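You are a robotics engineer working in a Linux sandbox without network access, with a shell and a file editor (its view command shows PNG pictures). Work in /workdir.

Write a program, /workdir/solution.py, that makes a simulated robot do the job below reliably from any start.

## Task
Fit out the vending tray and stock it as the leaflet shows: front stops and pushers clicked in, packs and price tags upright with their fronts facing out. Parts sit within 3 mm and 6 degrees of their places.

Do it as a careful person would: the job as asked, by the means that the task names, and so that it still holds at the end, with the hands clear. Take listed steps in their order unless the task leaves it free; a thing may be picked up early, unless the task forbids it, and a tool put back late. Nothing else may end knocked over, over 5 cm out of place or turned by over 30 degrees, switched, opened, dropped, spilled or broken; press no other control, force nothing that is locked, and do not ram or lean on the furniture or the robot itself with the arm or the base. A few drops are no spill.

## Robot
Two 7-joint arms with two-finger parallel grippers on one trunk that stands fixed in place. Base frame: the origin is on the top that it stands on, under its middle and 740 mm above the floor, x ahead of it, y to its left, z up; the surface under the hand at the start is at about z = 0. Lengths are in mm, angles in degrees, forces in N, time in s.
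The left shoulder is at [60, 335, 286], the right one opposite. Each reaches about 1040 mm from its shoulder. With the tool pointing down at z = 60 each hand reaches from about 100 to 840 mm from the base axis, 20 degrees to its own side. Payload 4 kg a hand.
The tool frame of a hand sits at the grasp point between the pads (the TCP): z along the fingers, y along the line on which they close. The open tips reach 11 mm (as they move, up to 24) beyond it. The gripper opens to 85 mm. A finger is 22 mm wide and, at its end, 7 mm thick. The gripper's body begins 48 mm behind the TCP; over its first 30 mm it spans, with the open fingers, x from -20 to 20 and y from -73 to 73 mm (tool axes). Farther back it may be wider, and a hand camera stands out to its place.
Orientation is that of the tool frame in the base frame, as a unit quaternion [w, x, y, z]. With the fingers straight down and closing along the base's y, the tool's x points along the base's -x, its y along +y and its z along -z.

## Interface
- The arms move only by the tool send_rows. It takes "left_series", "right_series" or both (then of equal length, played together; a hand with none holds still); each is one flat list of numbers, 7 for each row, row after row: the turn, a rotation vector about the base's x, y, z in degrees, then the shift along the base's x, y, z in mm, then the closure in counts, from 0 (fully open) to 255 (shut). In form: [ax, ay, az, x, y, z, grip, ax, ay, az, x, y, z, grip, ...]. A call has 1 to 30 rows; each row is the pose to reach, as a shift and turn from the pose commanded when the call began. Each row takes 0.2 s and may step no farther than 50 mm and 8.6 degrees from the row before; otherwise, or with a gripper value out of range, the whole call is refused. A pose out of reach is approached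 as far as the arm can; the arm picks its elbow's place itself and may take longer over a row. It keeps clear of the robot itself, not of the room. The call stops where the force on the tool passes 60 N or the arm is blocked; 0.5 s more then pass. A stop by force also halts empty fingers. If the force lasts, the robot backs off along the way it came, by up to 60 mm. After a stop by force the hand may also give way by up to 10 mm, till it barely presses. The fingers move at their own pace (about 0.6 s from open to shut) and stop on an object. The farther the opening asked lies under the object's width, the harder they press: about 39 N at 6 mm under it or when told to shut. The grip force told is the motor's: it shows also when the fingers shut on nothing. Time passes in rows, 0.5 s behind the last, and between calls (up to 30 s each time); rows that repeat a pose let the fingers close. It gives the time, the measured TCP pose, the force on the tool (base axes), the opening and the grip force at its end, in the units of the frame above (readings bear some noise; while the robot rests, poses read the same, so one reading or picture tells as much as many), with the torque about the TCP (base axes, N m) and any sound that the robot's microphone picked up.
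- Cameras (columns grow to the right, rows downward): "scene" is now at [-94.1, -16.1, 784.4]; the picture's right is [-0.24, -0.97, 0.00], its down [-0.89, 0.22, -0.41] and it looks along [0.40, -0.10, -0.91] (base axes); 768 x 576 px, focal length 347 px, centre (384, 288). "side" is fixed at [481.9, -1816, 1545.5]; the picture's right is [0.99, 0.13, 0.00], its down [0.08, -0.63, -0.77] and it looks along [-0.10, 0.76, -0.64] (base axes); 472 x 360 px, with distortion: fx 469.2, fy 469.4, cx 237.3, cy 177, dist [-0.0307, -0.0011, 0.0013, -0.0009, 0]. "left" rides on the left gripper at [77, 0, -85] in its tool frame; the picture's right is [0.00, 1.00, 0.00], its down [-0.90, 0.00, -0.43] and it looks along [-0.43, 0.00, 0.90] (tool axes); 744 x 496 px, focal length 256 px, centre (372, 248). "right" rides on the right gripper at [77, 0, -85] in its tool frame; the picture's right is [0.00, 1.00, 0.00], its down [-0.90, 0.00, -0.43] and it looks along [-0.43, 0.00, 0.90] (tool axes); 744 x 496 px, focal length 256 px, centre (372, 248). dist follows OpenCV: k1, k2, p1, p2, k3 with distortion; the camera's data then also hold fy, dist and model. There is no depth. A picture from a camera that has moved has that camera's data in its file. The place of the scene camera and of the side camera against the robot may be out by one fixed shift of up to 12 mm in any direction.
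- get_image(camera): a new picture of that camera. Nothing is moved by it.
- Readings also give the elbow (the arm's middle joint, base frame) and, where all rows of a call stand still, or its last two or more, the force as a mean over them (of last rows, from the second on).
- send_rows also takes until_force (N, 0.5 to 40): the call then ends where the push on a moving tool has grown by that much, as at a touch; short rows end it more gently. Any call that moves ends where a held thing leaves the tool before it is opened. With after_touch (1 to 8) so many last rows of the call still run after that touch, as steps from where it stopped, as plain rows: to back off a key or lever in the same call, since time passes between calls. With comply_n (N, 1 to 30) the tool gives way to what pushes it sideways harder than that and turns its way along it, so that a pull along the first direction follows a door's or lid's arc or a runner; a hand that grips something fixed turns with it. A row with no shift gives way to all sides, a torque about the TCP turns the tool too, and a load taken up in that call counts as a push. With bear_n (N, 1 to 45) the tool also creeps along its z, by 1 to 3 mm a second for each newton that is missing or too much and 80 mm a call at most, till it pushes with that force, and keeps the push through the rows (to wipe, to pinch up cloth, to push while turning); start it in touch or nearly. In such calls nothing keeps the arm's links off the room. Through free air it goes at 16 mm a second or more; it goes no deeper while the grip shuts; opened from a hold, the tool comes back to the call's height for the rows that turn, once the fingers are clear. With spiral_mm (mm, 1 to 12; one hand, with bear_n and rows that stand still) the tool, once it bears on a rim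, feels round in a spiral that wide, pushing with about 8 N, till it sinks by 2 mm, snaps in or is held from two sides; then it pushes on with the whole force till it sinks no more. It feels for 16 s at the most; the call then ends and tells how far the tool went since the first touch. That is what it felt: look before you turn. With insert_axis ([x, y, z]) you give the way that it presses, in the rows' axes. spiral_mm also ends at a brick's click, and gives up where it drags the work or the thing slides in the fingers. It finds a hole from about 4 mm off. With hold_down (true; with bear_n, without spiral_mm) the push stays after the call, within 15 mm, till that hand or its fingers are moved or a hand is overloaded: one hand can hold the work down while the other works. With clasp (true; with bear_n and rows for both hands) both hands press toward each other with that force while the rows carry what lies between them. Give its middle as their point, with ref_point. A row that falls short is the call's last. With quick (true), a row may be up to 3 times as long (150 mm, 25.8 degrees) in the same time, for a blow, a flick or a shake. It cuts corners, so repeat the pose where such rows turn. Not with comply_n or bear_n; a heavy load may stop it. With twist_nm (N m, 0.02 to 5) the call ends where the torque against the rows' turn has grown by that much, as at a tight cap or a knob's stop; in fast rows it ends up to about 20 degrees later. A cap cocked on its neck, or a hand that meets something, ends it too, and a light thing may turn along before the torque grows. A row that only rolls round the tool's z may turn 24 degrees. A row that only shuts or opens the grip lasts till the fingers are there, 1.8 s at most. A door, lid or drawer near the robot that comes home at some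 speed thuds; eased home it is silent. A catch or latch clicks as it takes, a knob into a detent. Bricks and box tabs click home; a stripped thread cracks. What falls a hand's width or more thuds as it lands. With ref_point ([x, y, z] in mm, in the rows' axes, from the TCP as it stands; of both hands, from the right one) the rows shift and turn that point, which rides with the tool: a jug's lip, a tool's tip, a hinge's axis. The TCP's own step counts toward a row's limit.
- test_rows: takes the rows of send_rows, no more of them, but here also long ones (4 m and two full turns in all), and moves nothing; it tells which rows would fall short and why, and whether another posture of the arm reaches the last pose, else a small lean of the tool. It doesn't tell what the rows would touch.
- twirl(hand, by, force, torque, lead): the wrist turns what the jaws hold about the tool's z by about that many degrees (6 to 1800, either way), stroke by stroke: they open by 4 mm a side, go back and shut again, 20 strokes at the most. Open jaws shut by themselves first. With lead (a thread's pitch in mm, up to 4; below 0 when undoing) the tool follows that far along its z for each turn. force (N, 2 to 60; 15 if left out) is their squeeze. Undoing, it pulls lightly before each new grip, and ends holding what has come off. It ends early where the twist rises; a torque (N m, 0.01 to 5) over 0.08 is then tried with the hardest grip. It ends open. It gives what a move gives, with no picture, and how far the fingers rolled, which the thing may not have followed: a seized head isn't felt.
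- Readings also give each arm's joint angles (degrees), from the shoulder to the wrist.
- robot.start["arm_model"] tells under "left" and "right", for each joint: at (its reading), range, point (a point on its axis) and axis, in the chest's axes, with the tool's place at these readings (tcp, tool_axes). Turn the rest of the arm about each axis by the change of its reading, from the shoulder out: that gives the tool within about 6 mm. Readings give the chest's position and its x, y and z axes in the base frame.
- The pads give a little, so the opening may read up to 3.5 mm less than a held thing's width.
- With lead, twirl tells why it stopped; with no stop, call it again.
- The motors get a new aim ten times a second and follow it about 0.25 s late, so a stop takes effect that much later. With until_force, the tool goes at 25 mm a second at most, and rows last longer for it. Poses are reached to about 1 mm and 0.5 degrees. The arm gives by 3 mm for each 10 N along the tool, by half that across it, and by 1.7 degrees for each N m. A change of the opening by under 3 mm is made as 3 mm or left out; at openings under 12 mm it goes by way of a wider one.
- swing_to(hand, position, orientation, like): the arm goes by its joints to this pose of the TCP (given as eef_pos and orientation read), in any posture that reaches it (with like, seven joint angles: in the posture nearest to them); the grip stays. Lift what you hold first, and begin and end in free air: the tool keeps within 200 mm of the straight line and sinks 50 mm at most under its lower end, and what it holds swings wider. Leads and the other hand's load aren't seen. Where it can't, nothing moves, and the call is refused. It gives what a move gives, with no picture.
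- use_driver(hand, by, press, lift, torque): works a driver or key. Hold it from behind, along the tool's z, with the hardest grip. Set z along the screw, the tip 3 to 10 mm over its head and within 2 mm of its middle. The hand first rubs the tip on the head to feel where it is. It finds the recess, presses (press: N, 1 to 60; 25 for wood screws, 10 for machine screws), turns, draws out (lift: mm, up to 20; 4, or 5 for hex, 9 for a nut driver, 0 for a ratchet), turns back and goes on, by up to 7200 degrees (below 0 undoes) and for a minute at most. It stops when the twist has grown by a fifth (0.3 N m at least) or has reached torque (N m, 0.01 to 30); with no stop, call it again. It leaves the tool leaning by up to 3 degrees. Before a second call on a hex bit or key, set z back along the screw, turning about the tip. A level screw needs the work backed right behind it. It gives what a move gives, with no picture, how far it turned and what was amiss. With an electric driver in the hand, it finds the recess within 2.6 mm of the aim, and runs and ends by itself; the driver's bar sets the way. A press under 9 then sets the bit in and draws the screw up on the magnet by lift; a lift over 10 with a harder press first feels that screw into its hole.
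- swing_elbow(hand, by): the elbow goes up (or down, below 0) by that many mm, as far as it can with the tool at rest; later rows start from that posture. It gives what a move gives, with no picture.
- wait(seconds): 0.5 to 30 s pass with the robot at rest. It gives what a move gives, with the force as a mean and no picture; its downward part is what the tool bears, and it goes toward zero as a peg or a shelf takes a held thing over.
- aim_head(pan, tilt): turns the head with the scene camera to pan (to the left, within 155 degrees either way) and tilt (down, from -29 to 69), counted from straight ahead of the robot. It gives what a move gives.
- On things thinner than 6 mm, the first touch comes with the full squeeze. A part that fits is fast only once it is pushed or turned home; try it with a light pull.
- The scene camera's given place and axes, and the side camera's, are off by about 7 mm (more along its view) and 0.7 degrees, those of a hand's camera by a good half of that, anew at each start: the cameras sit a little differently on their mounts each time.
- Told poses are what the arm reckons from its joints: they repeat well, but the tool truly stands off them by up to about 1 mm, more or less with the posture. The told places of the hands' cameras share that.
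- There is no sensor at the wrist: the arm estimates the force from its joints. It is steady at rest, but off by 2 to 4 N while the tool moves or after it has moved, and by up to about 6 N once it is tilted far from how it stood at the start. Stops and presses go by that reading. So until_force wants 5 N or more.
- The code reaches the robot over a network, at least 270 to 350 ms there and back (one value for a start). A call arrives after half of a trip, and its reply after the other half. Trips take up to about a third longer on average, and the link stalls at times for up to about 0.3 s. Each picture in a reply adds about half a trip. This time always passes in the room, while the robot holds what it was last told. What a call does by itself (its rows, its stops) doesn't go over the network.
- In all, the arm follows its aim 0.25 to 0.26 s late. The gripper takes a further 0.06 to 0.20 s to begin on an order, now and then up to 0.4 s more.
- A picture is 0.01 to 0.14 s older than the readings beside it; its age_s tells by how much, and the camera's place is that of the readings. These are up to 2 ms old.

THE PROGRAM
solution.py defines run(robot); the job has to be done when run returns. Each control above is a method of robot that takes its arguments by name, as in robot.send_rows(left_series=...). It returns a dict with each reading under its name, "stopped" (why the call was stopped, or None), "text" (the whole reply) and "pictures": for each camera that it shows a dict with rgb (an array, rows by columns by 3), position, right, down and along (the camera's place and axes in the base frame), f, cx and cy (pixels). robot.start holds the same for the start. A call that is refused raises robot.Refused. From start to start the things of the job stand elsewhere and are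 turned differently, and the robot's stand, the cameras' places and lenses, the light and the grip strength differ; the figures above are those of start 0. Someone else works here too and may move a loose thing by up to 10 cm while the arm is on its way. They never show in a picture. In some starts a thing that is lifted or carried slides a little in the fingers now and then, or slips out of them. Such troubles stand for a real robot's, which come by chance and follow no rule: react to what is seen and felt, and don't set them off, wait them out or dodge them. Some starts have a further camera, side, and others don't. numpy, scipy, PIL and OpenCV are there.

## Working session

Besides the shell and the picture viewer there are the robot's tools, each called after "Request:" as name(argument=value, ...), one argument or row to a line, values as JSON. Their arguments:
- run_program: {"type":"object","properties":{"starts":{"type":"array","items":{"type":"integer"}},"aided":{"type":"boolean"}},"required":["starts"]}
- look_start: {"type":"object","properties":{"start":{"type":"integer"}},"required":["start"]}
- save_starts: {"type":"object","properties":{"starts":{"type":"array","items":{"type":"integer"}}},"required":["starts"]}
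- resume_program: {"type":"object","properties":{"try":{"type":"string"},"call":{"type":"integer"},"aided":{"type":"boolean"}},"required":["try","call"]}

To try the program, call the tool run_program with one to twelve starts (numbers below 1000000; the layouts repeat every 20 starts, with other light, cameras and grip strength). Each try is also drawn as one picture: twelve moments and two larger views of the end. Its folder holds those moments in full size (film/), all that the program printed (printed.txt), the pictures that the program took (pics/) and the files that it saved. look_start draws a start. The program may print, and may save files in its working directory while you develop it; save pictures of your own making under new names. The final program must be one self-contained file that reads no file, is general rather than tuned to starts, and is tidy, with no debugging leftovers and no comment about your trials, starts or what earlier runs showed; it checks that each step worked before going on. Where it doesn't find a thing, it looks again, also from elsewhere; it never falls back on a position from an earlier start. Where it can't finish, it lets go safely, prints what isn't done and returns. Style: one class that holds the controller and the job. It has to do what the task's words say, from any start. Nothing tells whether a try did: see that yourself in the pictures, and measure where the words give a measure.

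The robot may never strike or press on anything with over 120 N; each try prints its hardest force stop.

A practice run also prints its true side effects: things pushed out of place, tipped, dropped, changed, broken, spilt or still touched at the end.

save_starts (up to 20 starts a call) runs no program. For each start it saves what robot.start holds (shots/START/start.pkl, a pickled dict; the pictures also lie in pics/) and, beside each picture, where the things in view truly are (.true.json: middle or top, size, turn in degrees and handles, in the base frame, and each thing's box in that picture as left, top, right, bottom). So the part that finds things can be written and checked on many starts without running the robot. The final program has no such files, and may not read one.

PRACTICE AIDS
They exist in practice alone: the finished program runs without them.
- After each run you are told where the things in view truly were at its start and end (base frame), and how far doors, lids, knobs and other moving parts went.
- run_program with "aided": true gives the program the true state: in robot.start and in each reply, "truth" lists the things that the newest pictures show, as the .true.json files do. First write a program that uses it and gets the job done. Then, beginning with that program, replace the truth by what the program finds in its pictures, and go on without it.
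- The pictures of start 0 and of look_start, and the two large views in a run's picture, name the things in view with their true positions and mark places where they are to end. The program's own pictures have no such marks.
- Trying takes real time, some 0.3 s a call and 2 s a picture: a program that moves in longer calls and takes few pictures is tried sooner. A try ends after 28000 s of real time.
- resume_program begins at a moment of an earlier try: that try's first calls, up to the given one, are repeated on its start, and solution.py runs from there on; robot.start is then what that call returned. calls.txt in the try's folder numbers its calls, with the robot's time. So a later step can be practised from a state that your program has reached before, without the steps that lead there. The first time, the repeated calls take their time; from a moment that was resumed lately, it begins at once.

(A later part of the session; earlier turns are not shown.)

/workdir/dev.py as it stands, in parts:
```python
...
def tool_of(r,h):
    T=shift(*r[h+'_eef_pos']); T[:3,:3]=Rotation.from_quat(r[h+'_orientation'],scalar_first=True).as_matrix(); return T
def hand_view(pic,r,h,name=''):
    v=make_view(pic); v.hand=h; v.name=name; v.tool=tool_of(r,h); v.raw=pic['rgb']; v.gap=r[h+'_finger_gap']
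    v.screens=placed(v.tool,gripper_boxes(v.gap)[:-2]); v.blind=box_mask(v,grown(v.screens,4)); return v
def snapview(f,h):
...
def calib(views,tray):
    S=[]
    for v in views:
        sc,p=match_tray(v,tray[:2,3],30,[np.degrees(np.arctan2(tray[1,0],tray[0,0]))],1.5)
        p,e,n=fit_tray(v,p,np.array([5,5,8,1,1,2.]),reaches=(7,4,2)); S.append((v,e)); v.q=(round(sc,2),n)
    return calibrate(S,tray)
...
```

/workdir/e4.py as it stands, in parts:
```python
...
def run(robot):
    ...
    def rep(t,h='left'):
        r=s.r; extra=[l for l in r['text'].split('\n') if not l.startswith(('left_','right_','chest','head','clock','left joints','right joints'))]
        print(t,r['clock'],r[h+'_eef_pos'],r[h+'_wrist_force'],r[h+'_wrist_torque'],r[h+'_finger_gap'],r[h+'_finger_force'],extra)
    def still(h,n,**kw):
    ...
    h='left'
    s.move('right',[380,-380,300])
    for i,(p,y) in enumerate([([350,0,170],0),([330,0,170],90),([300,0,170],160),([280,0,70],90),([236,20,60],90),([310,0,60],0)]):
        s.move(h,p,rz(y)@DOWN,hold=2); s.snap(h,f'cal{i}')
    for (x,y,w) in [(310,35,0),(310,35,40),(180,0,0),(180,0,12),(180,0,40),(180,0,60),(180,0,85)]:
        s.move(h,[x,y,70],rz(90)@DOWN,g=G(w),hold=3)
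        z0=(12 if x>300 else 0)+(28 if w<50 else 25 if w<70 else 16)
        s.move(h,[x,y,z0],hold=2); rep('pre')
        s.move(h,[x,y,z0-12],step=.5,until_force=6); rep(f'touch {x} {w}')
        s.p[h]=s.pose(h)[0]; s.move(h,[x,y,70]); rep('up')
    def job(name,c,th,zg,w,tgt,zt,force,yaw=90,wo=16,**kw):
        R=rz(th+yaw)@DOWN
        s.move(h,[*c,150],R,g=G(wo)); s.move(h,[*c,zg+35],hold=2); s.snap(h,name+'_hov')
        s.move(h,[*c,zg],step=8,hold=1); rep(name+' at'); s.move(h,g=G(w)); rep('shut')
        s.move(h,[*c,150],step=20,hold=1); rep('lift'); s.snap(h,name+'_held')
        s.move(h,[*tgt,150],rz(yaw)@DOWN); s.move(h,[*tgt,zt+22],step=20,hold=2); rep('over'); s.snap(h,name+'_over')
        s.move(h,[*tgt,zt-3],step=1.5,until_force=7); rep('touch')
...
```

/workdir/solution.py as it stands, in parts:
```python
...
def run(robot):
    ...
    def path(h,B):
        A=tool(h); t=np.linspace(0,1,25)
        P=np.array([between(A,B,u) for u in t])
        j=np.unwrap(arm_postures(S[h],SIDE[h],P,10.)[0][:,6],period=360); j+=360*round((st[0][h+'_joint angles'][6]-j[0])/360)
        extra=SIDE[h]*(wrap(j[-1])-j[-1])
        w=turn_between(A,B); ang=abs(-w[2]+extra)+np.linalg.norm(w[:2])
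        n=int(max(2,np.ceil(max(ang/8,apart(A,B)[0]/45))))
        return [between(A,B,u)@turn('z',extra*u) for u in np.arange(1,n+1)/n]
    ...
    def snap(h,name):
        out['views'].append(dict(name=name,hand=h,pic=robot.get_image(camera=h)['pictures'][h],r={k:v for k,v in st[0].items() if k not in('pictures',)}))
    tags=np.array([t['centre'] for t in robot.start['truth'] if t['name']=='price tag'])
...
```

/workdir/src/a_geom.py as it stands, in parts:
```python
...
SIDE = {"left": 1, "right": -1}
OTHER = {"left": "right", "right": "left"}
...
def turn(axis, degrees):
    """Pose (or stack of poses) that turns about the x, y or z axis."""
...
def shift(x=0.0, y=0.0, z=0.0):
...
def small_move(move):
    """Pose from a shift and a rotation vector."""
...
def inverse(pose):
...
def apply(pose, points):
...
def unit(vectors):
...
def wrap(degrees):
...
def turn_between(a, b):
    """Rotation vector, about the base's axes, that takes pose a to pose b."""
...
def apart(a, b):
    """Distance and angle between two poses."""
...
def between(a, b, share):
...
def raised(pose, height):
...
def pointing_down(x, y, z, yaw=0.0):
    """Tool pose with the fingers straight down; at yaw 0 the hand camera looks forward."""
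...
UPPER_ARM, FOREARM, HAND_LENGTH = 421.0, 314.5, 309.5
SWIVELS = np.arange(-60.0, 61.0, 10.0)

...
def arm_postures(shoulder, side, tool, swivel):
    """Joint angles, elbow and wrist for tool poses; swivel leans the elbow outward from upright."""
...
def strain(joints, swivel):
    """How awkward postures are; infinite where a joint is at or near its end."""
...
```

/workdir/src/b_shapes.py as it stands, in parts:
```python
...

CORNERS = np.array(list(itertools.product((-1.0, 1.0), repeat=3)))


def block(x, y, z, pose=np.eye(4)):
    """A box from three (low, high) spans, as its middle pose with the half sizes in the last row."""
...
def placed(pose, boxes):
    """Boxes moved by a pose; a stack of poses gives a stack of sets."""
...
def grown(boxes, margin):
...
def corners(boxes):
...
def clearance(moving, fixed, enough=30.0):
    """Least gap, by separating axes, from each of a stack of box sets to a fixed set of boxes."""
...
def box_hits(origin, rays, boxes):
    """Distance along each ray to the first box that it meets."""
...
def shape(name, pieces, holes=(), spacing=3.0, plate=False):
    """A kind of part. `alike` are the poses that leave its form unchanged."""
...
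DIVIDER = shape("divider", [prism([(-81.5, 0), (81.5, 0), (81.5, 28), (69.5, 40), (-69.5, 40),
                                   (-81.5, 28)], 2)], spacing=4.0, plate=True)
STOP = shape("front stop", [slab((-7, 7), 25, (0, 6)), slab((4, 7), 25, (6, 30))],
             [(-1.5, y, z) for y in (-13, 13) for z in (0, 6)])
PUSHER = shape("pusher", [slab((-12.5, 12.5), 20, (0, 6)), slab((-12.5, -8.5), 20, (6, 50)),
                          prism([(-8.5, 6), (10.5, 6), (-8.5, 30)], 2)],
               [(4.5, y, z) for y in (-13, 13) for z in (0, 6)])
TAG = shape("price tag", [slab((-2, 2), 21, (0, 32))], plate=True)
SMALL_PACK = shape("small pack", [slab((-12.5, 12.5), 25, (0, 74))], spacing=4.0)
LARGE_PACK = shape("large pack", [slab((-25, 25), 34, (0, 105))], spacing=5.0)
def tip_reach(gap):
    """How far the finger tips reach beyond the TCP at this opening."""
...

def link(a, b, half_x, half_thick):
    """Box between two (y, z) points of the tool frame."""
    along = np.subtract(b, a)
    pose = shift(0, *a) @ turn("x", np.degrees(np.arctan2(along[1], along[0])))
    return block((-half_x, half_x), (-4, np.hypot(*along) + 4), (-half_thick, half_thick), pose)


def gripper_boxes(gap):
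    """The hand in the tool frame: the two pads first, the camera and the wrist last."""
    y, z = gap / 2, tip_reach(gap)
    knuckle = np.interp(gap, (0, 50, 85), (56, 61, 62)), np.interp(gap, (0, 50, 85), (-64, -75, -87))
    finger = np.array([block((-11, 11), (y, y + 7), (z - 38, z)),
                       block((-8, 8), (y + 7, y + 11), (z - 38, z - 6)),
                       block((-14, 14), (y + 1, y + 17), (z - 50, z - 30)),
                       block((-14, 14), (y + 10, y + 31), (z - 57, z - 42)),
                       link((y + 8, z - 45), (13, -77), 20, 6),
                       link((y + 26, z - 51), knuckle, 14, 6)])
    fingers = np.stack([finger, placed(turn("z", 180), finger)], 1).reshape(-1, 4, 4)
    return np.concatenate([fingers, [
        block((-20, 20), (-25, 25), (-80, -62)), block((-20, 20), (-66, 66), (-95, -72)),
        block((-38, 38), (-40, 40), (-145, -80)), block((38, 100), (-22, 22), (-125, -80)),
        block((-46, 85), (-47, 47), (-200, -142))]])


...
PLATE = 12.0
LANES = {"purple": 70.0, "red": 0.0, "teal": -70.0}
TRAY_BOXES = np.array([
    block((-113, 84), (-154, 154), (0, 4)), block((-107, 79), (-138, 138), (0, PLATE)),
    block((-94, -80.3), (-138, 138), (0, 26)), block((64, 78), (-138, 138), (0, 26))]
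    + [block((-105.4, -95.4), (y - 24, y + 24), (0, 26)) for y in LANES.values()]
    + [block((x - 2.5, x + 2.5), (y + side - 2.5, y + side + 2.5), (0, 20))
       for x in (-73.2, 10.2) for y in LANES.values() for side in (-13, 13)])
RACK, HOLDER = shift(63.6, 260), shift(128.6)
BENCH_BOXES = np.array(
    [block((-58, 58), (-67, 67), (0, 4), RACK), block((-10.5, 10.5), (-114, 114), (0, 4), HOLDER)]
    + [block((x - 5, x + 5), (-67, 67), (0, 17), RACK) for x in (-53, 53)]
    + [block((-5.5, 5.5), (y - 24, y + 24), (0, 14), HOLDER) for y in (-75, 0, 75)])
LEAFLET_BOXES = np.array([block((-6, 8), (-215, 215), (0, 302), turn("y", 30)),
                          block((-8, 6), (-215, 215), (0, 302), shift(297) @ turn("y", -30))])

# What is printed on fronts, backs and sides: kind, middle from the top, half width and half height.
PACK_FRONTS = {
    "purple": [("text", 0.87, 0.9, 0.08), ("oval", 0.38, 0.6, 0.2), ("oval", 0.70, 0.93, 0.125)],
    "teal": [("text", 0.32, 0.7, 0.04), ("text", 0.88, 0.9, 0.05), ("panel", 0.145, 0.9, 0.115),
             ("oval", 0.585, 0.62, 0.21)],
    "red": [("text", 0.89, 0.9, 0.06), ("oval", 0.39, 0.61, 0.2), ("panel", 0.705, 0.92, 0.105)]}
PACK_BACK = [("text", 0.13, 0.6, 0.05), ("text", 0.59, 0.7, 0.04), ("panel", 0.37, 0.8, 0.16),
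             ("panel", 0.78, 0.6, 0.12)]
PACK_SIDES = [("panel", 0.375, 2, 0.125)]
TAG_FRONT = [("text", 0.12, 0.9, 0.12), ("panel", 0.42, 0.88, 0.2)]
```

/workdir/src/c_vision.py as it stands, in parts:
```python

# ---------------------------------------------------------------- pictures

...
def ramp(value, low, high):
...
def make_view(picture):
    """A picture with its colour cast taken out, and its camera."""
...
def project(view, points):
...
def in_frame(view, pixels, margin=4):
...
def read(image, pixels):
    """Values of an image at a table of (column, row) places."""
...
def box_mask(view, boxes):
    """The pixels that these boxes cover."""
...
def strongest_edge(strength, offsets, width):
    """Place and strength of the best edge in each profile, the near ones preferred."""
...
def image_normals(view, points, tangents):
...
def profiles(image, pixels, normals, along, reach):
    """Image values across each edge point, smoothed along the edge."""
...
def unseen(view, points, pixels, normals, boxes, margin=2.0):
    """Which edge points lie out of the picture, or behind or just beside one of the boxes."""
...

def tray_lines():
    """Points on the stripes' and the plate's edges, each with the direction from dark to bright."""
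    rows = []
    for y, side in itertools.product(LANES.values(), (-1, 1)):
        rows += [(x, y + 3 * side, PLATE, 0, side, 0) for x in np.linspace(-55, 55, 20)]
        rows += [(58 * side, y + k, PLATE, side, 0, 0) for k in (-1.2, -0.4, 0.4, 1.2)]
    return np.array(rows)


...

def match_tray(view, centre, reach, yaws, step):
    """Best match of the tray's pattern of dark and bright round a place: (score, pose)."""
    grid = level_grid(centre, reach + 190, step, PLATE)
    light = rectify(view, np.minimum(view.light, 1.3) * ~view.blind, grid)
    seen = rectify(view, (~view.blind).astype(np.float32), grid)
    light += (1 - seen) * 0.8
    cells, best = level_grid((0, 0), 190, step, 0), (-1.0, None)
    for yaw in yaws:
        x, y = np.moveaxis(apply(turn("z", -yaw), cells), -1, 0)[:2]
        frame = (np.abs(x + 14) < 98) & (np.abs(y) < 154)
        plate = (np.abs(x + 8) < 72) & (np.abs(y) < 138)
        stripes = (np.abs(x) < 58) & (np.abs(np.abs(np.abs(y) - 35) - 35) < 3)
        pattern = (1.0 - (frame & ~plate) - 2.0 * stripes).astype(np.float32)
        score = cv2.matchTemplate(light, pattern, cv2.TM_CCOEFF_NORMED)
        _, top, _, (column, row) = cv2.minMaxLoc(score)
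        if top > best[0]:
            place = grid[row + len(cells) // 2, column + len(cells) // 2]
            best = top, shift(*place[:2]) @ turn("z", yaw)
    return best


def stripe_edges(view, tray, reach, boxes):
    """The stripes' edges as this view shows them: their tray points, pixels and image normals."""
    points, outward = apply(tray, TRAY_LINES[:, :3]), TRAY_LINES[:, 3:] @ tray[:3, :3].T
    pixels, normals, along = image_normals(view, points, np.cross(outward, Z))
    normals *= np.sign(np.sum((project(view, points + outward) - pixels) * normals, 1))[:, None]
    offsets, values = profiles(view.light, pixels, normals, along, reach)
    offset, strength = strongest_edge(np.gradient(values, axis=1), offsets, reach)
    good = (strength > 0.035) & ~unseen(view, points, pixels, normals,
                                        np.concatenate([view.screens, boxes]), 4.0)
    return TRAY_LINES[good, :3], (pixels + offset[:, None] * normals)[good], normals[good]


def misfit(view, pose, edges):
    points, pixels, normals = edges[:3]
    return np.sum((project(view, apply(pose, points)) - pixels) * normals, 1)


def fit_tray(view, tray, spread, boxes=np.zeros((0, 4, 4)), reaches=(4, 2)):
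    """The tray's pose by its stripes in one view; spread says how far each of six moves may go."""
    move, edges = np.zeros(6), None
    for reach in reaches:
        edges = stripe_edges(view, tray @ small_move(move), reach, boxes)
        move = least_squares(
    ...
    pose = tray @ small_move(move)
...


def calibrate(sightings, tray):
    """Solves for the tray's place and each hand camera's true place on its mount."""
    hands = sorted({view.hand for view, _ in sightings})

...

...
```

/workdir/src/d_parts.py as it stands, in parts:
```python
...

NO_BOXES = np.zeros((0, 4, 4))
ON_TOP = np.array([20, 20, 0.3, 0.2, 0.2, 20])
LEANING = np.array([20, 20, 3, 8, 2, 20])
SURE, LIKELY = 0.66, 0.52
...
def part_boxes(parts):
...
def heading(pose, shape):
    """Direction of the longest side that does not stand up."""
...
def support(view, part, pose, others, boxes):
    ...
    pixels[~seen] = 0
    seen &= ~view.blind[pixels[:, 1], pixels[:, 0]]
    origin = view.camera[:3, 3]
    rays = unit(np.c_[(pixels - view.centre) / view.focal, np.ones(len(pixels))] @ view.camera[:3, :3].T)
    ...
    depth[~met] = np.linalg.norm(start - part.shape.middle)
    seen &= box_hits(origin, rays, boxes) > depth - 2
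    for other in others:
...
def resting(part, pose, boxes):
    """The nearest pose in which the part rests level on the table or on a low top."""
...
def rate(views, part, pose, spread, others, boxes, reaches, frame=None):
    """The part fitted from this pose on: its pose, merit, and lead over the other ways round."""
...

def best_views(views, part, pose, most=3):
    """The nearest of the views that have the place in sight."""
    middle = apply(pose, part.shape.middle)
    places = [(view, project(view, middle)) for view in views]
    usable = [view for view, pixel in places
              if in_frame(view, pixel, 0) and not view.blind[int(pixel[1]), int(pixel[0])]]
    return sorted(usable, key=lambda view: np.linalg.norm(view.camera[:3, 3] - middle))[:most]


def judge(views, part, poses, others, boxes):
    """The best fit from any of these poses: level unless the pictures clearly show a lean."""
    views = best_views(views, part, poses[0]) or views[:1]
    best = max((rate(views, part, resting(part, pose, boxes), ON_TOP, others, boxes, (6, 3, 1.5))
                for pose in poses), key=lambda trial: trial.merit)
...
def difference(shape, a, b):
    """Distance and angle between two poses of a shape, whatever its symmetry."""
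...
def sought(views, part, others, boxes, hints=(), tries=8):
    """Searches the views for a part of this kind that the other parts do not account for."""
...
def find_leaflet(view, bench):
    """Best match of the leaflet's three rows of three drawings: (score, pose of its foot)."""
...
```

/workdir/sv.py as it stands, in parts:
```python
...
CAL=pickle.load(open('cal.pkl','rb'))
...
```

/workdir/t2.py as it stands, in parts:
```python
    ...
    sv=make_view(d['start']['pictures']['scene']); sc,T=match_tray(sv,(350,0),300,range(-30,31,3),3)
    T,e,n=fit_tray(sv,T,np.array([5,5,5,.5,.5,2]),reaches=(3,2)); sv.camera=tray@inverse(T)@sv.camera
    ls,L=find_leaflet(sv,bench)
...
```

View /workdir/pics/a.png

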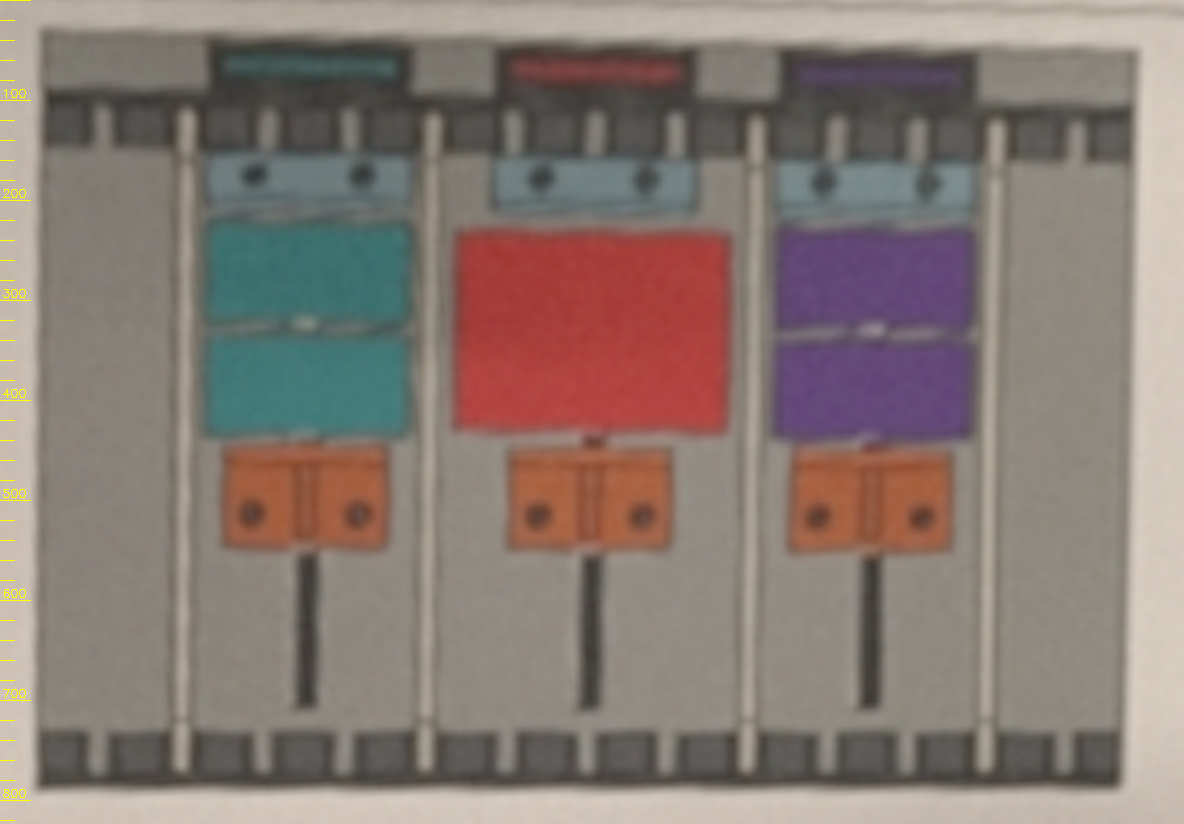

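```bash
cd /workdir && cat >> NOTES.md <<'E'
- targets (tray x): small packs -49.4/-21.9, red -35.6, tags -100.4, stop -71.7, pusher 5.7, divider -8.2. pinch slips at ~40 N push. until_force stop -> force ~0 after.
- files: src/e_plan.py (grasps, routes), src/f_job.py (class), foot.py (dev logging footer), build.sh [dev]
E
python3 - <<'E'
s=open('src/c_vision.py').read()
a=s.index('def tray_lines('); b=s.index('def match_tray(')
s=s[:a]+'''def borders(x, y, z, counts):
    """Points round a dark level rectangle, each with the direction from dark to bright."""
    along_x, along_y = (np.linspace(*span, count + 2)[1:-1] for span, count in zip((x, y), counts))
    return ([(u, y[k], z, 0, 2 * k - 1, 0) for k in (0, 1) for u in along_x]
            + [(x[k], v, z, 2 * k - 1, 0, 0) for k in (0, 1) for v in along_y])


STRIPES = np.array([row for y in LANES.values() for row in borders((-58, 58), (y - 3, y + 3), PLATE, (20, 4))])
FRAME = np.array(borders((-112.5, 83.5), (-154, 154), 3, (20, 30)))


'''+s[b:]
a=s.index('def stripe_edges('); b=s.index('def misfit(')
s=s[:a]+'''def line_edges(view, lines, pose, reach, boxes):
    """Where this view shows these border points: the points, their pixels and image normals."""
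    points, outward = apply(pose, lines[:, :3]), lines[:, 3:] @ pose[:3, :3].T
    pixels, normals, along = image_normals(view, points, np.cross(outward, Z))
    normals *= np.sign(np.sum((project(view, points + outward) - pixels) * normals, 1))[:, None]
    offsets, values = profiles(view.light, pixels, normals, along, reach)
    offset, strength = strongest_edge(np.gradient(values, axis=1), offsets, reach)
    good = (strength > 0.03) & ~unseen(view, points, pixels, normals, np.concatenate([view.screens, boxes]), 4.0)
    return lines[good, :3], (pixels + offset[:, None] * normals)[good], normals[good]


'''+s[b:]
a=s.index('def fit_tray('); b=s.index('def calibrate(')
s=s[:a]+'''def fit_lines(view, lines, pose, spread, boxes=NO_BOXES, reaches=(4, 2)):
    """A pose by the borders in one view, the borders seen, and how many of them fit."""
    move, edges = np.zeros(6), None
    for reach in reaches:
        edges = line_edges(view, lines, pose @ small_move(move), reach, boxes)
        move = least_squares(lambda m: np.r_[misfit(view, pose @ small_move(m), edges), m / spread],
                             move, loss="soft_l1", f_scale=0.5).x
    pose = pose @ small_move(move)
    return pose, edges, int(np.sum(np.abs(misfit(view, pose, edges)) < 0.7))


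'''+s[b:]
s=s.replace("each hand camera's true place","each camera's true place")
open('src/c_vision.py','w').write(s)
s=open('src/d_parts.py').read()
s=s.replace("NO_BOXES = np.zeros((0, 4, 4))\n","")
s=s.replace("    seen &= ~view.blind[pixels[:, 1], pixels[:, 0]]\n","")
s=s.replace("seen &= box_hits(origin, rays, boxes) > depth - 2","seen &= box_hits(origin, rays, np.concatenate([grown(view.screens, 1), boxes])) > depth - 2")
a=s.index('def best_views('); b=s.index('def judge(')
s=s[:a]+'''def best_views(views, part, pose, most=3):
    """The nearest of the views that have the place in sight."""
    points = apply(pose, (part.shape.points + part.shape.middle) / 2)

    def in_sight(view):
        lines = points - view.camera[:3, 3]
        free = box_hits(view.camera[:3, 3], unit(lines), view.screens) > np.linalg.norm(lines, axis=1)
        return np.mean(free & in_frame(view, project(view, points), 0)) > 0.4

    return sorted(filter(in_sight, views), key=lambda view: np.linalg.norm(view.camera[:3, 3] - pose[:3, 3]))[:most]


'''+s[b:]
open('src/d_parts.py','w').write(s)
s=open('src/b_shapes.py').read()
s=s.replace("CORNERS = np.array(list(itertools.product((-1.0, 1.0), repeat=3)))\n","CORNERS = np.array(list(itertools.product((-1.0, 1.0), repeat=3)))\nNO_BOXES = np.zeros((0, 4, 4))\n")
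s=s.replace("block((-46, 85), (-47, 47), (-200, -142))]])","block((-46, 85), (-47, 47), (-200, -142)), block((-48, 48), (-48, 48), (-360, -200))]])")
s=s.replace('''def link(a, b, half_x, half_thick):''','''def limb(a, b, half):
    """Box between two points."""
    pose = shift(*a)
    pose[:3, :3] = Rotation.align_vectors([np.subtract(b, a)], [Z])[0].as_matrix()
    return block((-half, half), (-half, half), (0, np.linalg.norm(np.subtract(b, a))), pose)


def link(a, b, half_x, half_thick):''')
s=s.replace('''# What is printed on''','''SHOULDERS = {hand: np.array([60.0, 335.0 * side, 286.0]) for hand, side in SIDE.items()}
TABLE = block((-400, 900), (-900, 900), (-200, 0))
BODY_BOXES = np.array(
    [block((-48, 48), (-48, 48), (0, 90)), block((-50, 72), (-28, 28), (70, 170)),
     limb((0, 0, 150), (-140, 0, 800), 25)]
    + [block((-46, 46), (-46, 46), (0, 330), shift(*shoulder[:2]) @ turn("z", yaw)) @ np.eye(4)
       for shoulder in SHOULDERS.values() for yaw in (0,)])

# What is printed on''').replace('''shift(*shoulder[:2]) @ turn("z", yaw)) @ np.eye(4)
       for shoulder in SHOULDERS.values() for yaw in (0,)])''','''shift(*shoulder[:2])) for shoulder in SHOULDERS.values()])''')
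open('src/b_shapes.py','w').write(s)
s=open('src/a_geom.py').read()
s=s.replace("SWIVELS = np.arange(-60.0, 61.0, 10.0)","SWIVELS = np.array([10.0, -5.0, 25.0, -20.0, 40.0])")
open('src/a_geom.py','w').write(s)
s=open('dev.py').read()
s=s.replace("gripper_boxes(v.gap)[:-2]","gripper_boxes(v.gap)[:-3]").replace("p,e,n=fit_tray(v,p,","p,e,n=fit_lines(v,STRIPES,p,").replace("[a-e]_","[a-f]_")
open('dev.py','w').write(s)
s=open('t2.py').read(); s=s.replace("fit_tray(sv,T,","fit_lines(sv,STRIPES,T,"); open('t2.py','w').write(s)
E
cat > src/e_plan.py <<'E'


# ---------------------------------------------------------------- grasps and routes

def grasps_of(shape, *pinches):
    """Tool poses in the part's frame. A pinch gives the closing axis, the span that it closes on,
    the areas where the pads may bear, how deep they go, and the step from one grasp to the next."""
    rows = []
    for axis, span, areas, depths, step in pinches:
        closing, (u, v), width = np.eye(3)[axis], np.delete(np.eye(3), axis, 0), span[1] - span[0]
        cloud = np.array([a * u + b * v for us, vs in areas for a in np.arange(us[0] + 0.5, us[1])
                          for b in np.arange(vs[0] + 0.5, vs[1])]) + np.mean(span) * closing
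        for angle in np.radians(np.arange(0, 360, 15)):
            approach = np.cos(angle) * u + np.sin(angle) * v
            across = np.cross(closing, approach)
            along, side = cloud @ approach, cloud @ across
            count = int(np.ptp(side) / 2 / step)
            for offset, depth in itertools.product(side.mean() + step * np.arange(-count, count + 1), depths):
                band = np.abs(side - offset) < 11
                tip = along[band].min() - 0.5 + depth
                met = band & (along < tip)
                for way in (1, -1) if met.sum() >= 48 else ():
                    pose = shift(*np.mean(span) * closing + offset * across + (tip - tip_reach(width)) * approach)
                    pose[:3, :3] = np.c_[way * across, way * closing, approach]
                    rows.append((pose, width, met.sum(), cloud[met].mean(0), depth))
    pose, width, area, contact, depth = map(np.array, zip(*rows))
    free = hand_clearance(pose, width + 1.5, shape.boxes) > 0.3
    return Record(pose=pose[free], width=width[free], area=area[free], contact=contact[free], depth=depth[free])


def hand_clearance(tools, gaps, boxes, enough=10.0):
    """Clearance of the hand at each of these poses and openings."""
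    found = np.zeros(len(tools))
    for gap in np.unique(gaps):
        found[gaps == gap] = clearance(placed(tools[gaps == gap], gripper_boxes(gap)), boxes, enough)
    return found


def pack_grasps(shape):
    x, y, z = ((-size / 2, size / 2) for size in shape.size)
    z = (0, shape.size[2])
    return grasps_of(shape, (1, y, [(x, z)], (23, 16), 7), (0, x, [(y, z)], (23,), 9))


DIVIDER.grasps = grasps_of(DIVIDER, (1, (-2, 2), [((-69.5, 69.5), (0, 40))], (18,), 6),
                           (2, (0, 40), [((-69.5, 69.5), (-2, 2))], (3.6,), 3))
STOP.grasps = grasps_of(STOP, (0, (4, 7), [((-25, 25), (6, 30))], (13,), 4),
                        (1, (-25, 25), [((-7, 7), (0, 6)), ((4, 7), (6, 30))], (9, 11.5, 16), 4))
PUSHER.grasps = grasps_of(PUSHER, (0, (-12.5, -8.5), [((-20, 20), (6, 50))], (15,), 4),
                          (1, (-20, 20), [((-12, 12), (0, 6)), ((-12.5, -8.5), (6, 50))], (14, 22), 5))
TAG.grasps = grasps_of(TAG, (0, (-2, 2), [((-21, 21), (0, 32))], (13,), 4),
                       (1, (-21, 21), [((-2, 2), (0, 32))], (3.6,), 4),
                       (2, (0, 32), [((-2, 2), (-21, 21))], (3.6,), 4))
SMALL_PACK.grasps, LARGE_PACK.grasps = pack_grasps(SMALL_PACK), pack_grasps(LARGE_PACK)


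def lean_of(tools):
    return np.degrees(np.arccos(np.clip(-tools[..., 2, 2], -1, 1)))


def reach_cost(hand, tools):
    """How awkward each tool pose is for this arm; infinite where it is out of reach."""
    joints, elbow, wrist = arm_postures(SHOULDERS[hand], SIDE[hand], tools[..., None, :, :], SWIVELS)
    cost = np.where(elbow[..., 2] > 200, strain(joints, SWIVELS), np.inf).min(-1)
    radius = np.linalg.norm((wrist[..., 0, :] - SHOULDERS[hand])[..., :2], axis=-1)
    from_mast = np.linalg.norm(wrist[..., 0, :2] - (-40, 0), axis=-1)
    usable = (radius > 150) & (from_mast > 150) & (np.abs(joints[..., 0, 6]) < 168)
    return np.where(usable, cost + ramp(from_mast, 230, 150), np.inf)


def tightness(gaps, least, ample):
    """Cost of a clearance: none where it is ample, infinite below the least."""
    return np.where(gaps > least, 2.5 * ramp(gaps, ample, least) ** 2, np.inf)


def grasp_costs(hand, part, pose, boxes, rise, extras):
    """Cost of each of the part's grasps with the part at this pose and the hand coming down on it,
    and the opening to come with."""
    grasps = part.shape.grasps
    tools = pose @ grasps.pose
    cost, opening = np.full(len(tools), np.inf), grasps.width + extras[0]
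    which = np.nonzero(lean_of(tools) < 62)[0]
    base = (reach_cost(hand, tools[which]) + reach_cost(hand, raised(tools[which], rise))) / 2
    low = boxes[:, 2, 3] + boxes[:, 3, 2] <= PLATE
    fine = np.isfinite(base)
    fine[fine] = hand_clearance(tools[which[fine]], grasps.width[which[fine]], boxes[low]) > 0.1
    which, base = which[fine], base[fine] + (lean_of(tools[which[fine]]) / 45) ** 2
    things = np.concatenate([boxes[~low], placed(pose, part.shape.boxes)])
    ledges = boxes[low & (boxes[:, 2, 3] > 0)]
    for k, extra in enumerate(extras):
        gaps = np.minimum(grasps.width[which] + extra, 85)
        room = np.min([hand_clearance(raised(tools[which], height), gaps, things[:-len(part.shape.boxes)])
                       for height in (0, 18, 36, rise)], 0)
        trial = base + 0.4 * k + tightness(room, 0.8, 6)
        trial += tightness(hand_clearance(tools[which], gaps, ledges), 0.1, 3)
        trial[hand_clearance(tools[which], gaps, things[-len(part.shape.boxes):]) < 1] = np.inf
        better = trial < cost[which]
        cost[which[better]], opening[which[better]] = trial[better], gaps[better]
    return cost, opening


def hold_costs(part):
    """How poorly each grasp holds the part."""
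    grasps = part.shape.grasps
    lever = np.linalg.norm(np.cross(grasps.contact - part.shape.middle, grasps.pose[:, :3, 1]), axis=1)
    return 1.5 * ramp(grasps.area, 300, 40) + 0.5 * lever / part.shape.size.max()


def seating_costs(part):
    """How poorly each grasp serves to set the part in its place while the hand camera watches it."""
    grasps = part.shape.grasps
    along = np.argmax(part.shape.size[:2])
    cost = (grasps.contact[:, along] / (0.15 * part.shape.size[along])) ** 2 + (lean_of(grasps.pose) / 25) ** 2
    if part.shape is DIVIDER:
        cost[np.abs(81.5 - grasps.contact[:, 0] * np.sign(grasps.pose[:, 0, 0]) - 72) > 22] = np.inf
    thin = np.abs(grasps.pose[:, 1 - along, 1]) > 0.9
    return cost + 4.0 * (thin == (part.shape in (SMALL_PACK, LARGE_PACK)))


def hands_apart(first, first_width, seconds, second_widths):
    """Least gap between two hands on one part, as the second comes open and the first leaves open."""
    shut, loose = placed(first, gripper_boxes(first_width)), gripper_boxes(min(first_width + 12, 85))
    leaving = np.concatenate([placed(first @ shift(z=-back), loose) for back in (0, 25, 50)])
    coming = [hand_clearance(seconds @ shift(z=-back), np.minimum(second_widths + 16, 85), shut, 15.0)
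              for back in (0, 25, 50)]
    return np.min(coming + [hand_clearance(seconds, second_widths, leaving, 15.0)], 0)


def meeting_place(giver, first, second, spots, boxes):
    """Where to hold a part out so that both hands reach their grasps of it: (cost, its pose)."""
    down = unit(first[:3, 2] + second[:3, 2] + 1e-3 * first[:3, 0])
    across = -SIDE[giver] * unit(first[:3, 2] - second[:3, 2] + 1e-3 * first[:3, 0])
    level = np.eye(4)
    level[:3, :3] = Rotation.align_vectors([-Z, Y], [down, across])[0].as_matrix()
    level = level @ shift(*-(first[:3, 3] + second[:3, 3]) / 2)
    turns = np.array(list(itertools.product((0, -25, 25, -50, 50), (0, -20, 20), (0, -25, 25))))
    poses = np.concatenate([shift(*spot) @ turn("z", turns[:, 0]) @ turn("x", turns[:, 1])
                            @ turn("y", turns[:, 2]) @ level for spot in spots])
    cost = np.repeat(0.15 * np.arange(len(spots)), len(turns))
    for hand, grasp in ((giver, first), (OTHER[giver], second)):
        for back in (0, 60):
            cost += 0.5 * reach_cost(hand, poses @ grasp @ shift(z=-back))
        cost += (lean_of(poses @ grasp) / 90) ** 2
    for k in np.argsort(cost)[:12]:
        hands = placed(poses[k] @ np.array([first, second]), gripper_boxes(60))
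        if np.isfinite(cost[k]) and clearance(hands, boxes).min() > 25:
            return cost[k], poses[k]
    return np.inf, None


def sweep(hand, start, goal, roll, curved):
    """Tool poses from start to goal, with the wrist going round the shoulder or straight,
    and the last joint, now at roll, turning evenly."""
    shoulder, share = SHOULDERS[hand], np.linspace(0, 1, 33)[:, None]
    a, b = (pose[:3, 3] - HAND_LENGTH * pose[:3, 2] - shoulder for pose in (start, goal))
    wrist = a + share * (b - a)
    if curved:
        flat = np.exp(np.log(a[0] + 1j * a[1]) * (1 - share) + np.log(b[0] + 1j * b[1]) * share)
        wrist[:, :2] = np.c_[flat.real, flat.imag]
    tilt = Rotation.align_vectors([goal[:3, 2]], [start[:3, 2]])[0].as_rotvec()
    poses = np.tile(np.eye(4), (len(share), 1, 1))
    poses[:, :3, :3] = Rotation.from_rotvec(share * tilt).as_matrix() @ start[:3, :3]
    poses[:, :3, 3] = shoulder + wrist + HAND_LENGTH * poses[:, :3, 2]
    rolls = arm_postures(shoulder, SIDE[hand], np.concatenate([poses, [goal]]), SWIVELS[0])[0][:, 6]
    along = np.unwrap(rolls[:-1], period=360)
    along += 360 * np.round((roll - along[0]) / 360)
    return poses @ turn("z", SIDE[hand] * (along[0] + share[:, 0] * (rolls[-1] - along[0]) - along))


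def route(hand, start, goal, roll, load, boxes, lowest):
    """The lowest way from start to goal, up, across and down, on which hand and load stay clear."""
    best = np.inf, None
    ends = np.minimum(clearance(placed(np.array([start, goal]), load), boxes) - 1.5, 4)
    sweeps = [sweep(hand, start, goal, roll, curved) for curved in (False, True)]
    for level, poses in itertools.product(np.unique(np.maximum((0, 40, 65, 95, 130, 180, 280), lowest)), sweeps):
        if level / 100 > best[0]:
            break
        poses = poses.copy()
        poses[:, 2, 3] += np.maximum(level - corners(placed(poses, load))[..., 2].min((1, 2)), 0)
        up, down = ([between(a, b, share) for share in (0, 0.25, 0.5, 0.75)]
                    for a, b in ((start, poses[0]), (goal, poses[-1])))
        if np.any(clearance(placed(np.array([up, down]), load), boxes).min(1) < ends):
            continue
        awkward = reach_cost(hand, poses[2:-2])
        cost = (level / 100 + 2 * tightness(clearance(placed(poses, load), boxes).min(), min(ends.min(), 2), 14)
                + 0.2 * np.minimum(awkward, 5).max() + 0.7 * np.isinf(awkward).sum())
        if cost < best[0]:
            best = cost, [*poses, goal]
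    return best[1]


def in_steps(poses, length, angle):
    """A path resampled so that no step is longer or turns more than this."""
    effort = np.cumsum([0] + [max(np.divide(apart(a, b), (length, angle))) + 1e-6
                              for a, b in zip(poses, poses[1:])])
    marks = np.interp(np.linspace(0, effort[-1], int(effort[-1]) + 2)[1:], effort, np.arange(len(poses)))
    return [between(poses[k], poses[k + 1], mark - k)
            for mark, k in zip(marks, np.minimum(marks.astype(int), len(poses) - 2))]
E
cat > src/f_job.py <<'E'


# ---------------------------------------------------------------- the job

HOVER = 55.0
HOLDER_SLOTS = [HOLDER @ shift(0, y, 4) for y in (-75, 0, 75)]
PROBES = [(0, 0), (0, 0), (1.2, 0), (-1.2, 0), (0, 1.5), (0, -1.5), (2.4, 0), (-2.4, 0)]


def leaflet_steps():
    """The leaflet's steps in order: for each place its part, its spot on the plate, the height that
    the part clears above and just before its seat, and whether it clicks in."""
    def place(shape, colour, x, y, clear, entry, clicks=False):
        return Record(shape=shape, colour=colour, pose=shift(x, y, PLATE), clear=clear, entry=entry,
                      clicks=clicks, part=None, name=f"{colour} {shape.name} at x {x:.0f}, y {y:.0f}")

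    return ([place(DIVIDER, "white", -8.2, y, 28, 18) for y in (-100, -40, 40, 100)]
            + [place(STOP, "blue", -71.7, y, 48, 18, True) for y in LANES.values()]
            + [place(PUSHER, "orange", 5.7, y, 48, 12, True) for y in LANES.values()]
            + [place(TAG, colour, -100.4, y, 30, 18) for colour, y in LANES.items()]
            + [place(SMALL_PACK, colour, x, LANES[colour], clear, clear - 4)
               for colour in ("purple", "teal") for x, clear in ((-21.9, 58), (-49.4, 82))]
            + [place(LARGE_PACK, "red", -35.6, 0, 82, 54)])


def new_part(shape, colour):
    prints = () if colour not in LANES else (TAG_FRONT,) if shape is TAG else (
        PACK_FRONTS[colour], PACK_BACK, PACK_SIDES)
    return Record(shape=shape, colour=colour, prints=prints, pose=None, last=None, lead=0.0,
                  hand=None, grip=None, place=None)


class Stocker:
    """Controls the two arms and works through the leaflet. A step that goes wrong raises RuntimeError."""

    def __init__(self, robot):
        self.robot, self.state = robot, robot.start
        self.gaps = {hand: 85.0 for hand in SIDE}
        self.mounts, self.shunned = {}, []
        self.tray = self.bench = self.leaflet = None
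        self.places = leaflet_steps()
        self.parts = sorted((new_part(place.shape, place.colour) for place in self.places),
                            key=lambda part: (not part.prints, -part.shape.size.prod()))

    # ------------------------------------------------------------ what is where

    def tool(self, hand):
        pose = shift(*self.state[hand + "_eef_pos"])
        pose[:3, :3] = Rotation.from_quat(np.roll(self.state[hand + "_orientation"], -1)).as_matrix()
        return pose

    def held(self, hand):
        return next((part for part in self.parts if part.hand == hand), None)

    def standing(self, but=None):
        """The parts that are known to be somewhere out of the hands."""
        return [part for part in self.parts if part is not but and part.pose is not None and not part.hand]

    def missing(self):
        return [part for part in self.parts if part.pose is None and not part.hand]

    def fixtures(self):
        known = [(self.tray, TRAY_BOXES), (self.bench, BENCH_BOXES), (self.leaflet, LEAFLET_BOXES)]
        return np.concatenate([NO_BOXES] + [placed(pose, boxes) for pose, boxes in known if pose is not None])

    def load(self, hand):
        """The hand and what it holds, in the tool frame."""
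        part = self.held(hand)
        return np.concatenate([gripper_boxes(self.state[hand + "_finger_gap"]),
                               placed(part.grip, part.shape.boxes) if part else NO_BOXES])

    def arm(self, hand):
        elbow, wrist = self.state[hand + "_elbow"], apply(self.tool(hand), -HAND_LENGTH * Z)
        return np.array([limb(SHOULDERS[hand], elbow, 48), limb(elbow, wrist, 45)])

    def obstacles(self, but=None, hand=None):
        """Everything that a hand must keep off; given the hand, the other arm too."""
        boxes = [[TABLE], BODY_BOXES, self.fixtures(), part_boxes(self.standing(but))]
        if hand:
            boxes += [self.arm(OTHER[hand]), placed(self.tool(OTHER[hand]), self.load(OTHER[hand]))]
        return np.concatenate(boxes)

    # ------------------------------------------------------------ moving

    def send(self, hand, poses, **options):
        """Plays tool poses as rows from the measured pose; tells whether the call was stopped."""
        here = self.tool(hand)
        grip = int(np.clip(round(255 * (1 - self.gaps[hand] / 85.3)), 0, 255))
        rows = [float(value) for pose in poses
                for value in (*turn_between(here, pose), *(pose - here)[:3, 3], grip)]
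        self.state = self.robot.send_rows(**{hand + "_series": rows}, **options)
        part = self.held(hand)
        if part and self.state[hand + "_finger_gap"] < max(part.width - 6, 0.8):
            part.hand, part.pose, part.last = None, None, self.tool(hand)[:3, 3]
            raise RuntimeError(f"the {part.shape.name} left the hand")
        return bool(self.state["stopped"])

    def follow(self, hand, path, length=42.0):
        """Moves along a path through free air and checks that the hand arrives."""
        steps = in_steps([self.tool(hand), *path], length, 8.0)
        for first in range(0, len(steps), 21):
            rows = steps[first:first + 21]
            if first and np.any(np.array(apart(self.tool(hand), rows[0])) > (49, 8.5)):
                rows = in_steps([self.tool(hand), *rows], length, 8.0)
            if self.send(hand, rows):
                raise RuntimeError(f"the {hand} hand was stopped: {self.state['stopped']}")
            if np.any(np.array(apart(self.tool(hand), rows[-1])) > (8, 4)):
                self.shunned.append((hand, path[-1]))
                raise RuntimeError(f"the {hand} hand fell short of its pose")

    def travel(self, hand, goal, gap=None):
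        """Takes the hand to a pose by a clear route."""
        load = self.load(hand)
        if gap is not None:
            self.gaps[hand], load = gap, np.concatenate([load, gripper_boxes(gap)])
        path = route(hand, self.tool(hand), goal, self.state[hand + "_joint angles"][6], load,
                     self.obstacles(hand=hand), 130 if self.missing() else 0)
        if path is None:
            self.shunned.append((hand, goal))
            raise RuntimeError(f"no clear way for the {hand} hand")
        self.follow(hand, path)

    def settle(self, hand, goal, within=0.4):
        """Brings the hand onto a near pose more closely than one move does."""
        for _ in range(3):
            gap, angle = apart(self.tool(hand), goal)
            if gap < within and angle < 0.3:
                return
            self.follow(hand, [goal], 15.0)

    def feel(self, hand, goal, force, length=3.0):
        """Moves straight toward a pose until the hand meets something; tells whether it did."""
        steps = in_steps([self.tool(hand), goal], length, 3.0)
        return any(self.send(hand, steps[first:first + 30], until_force=force)
                   for first in range(0, len(steps), 30))

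    def set_gap(self, hand, gap):
        self.gaps[hand] = gap
        self.send(hand, [self.tool(hand)] * 2)
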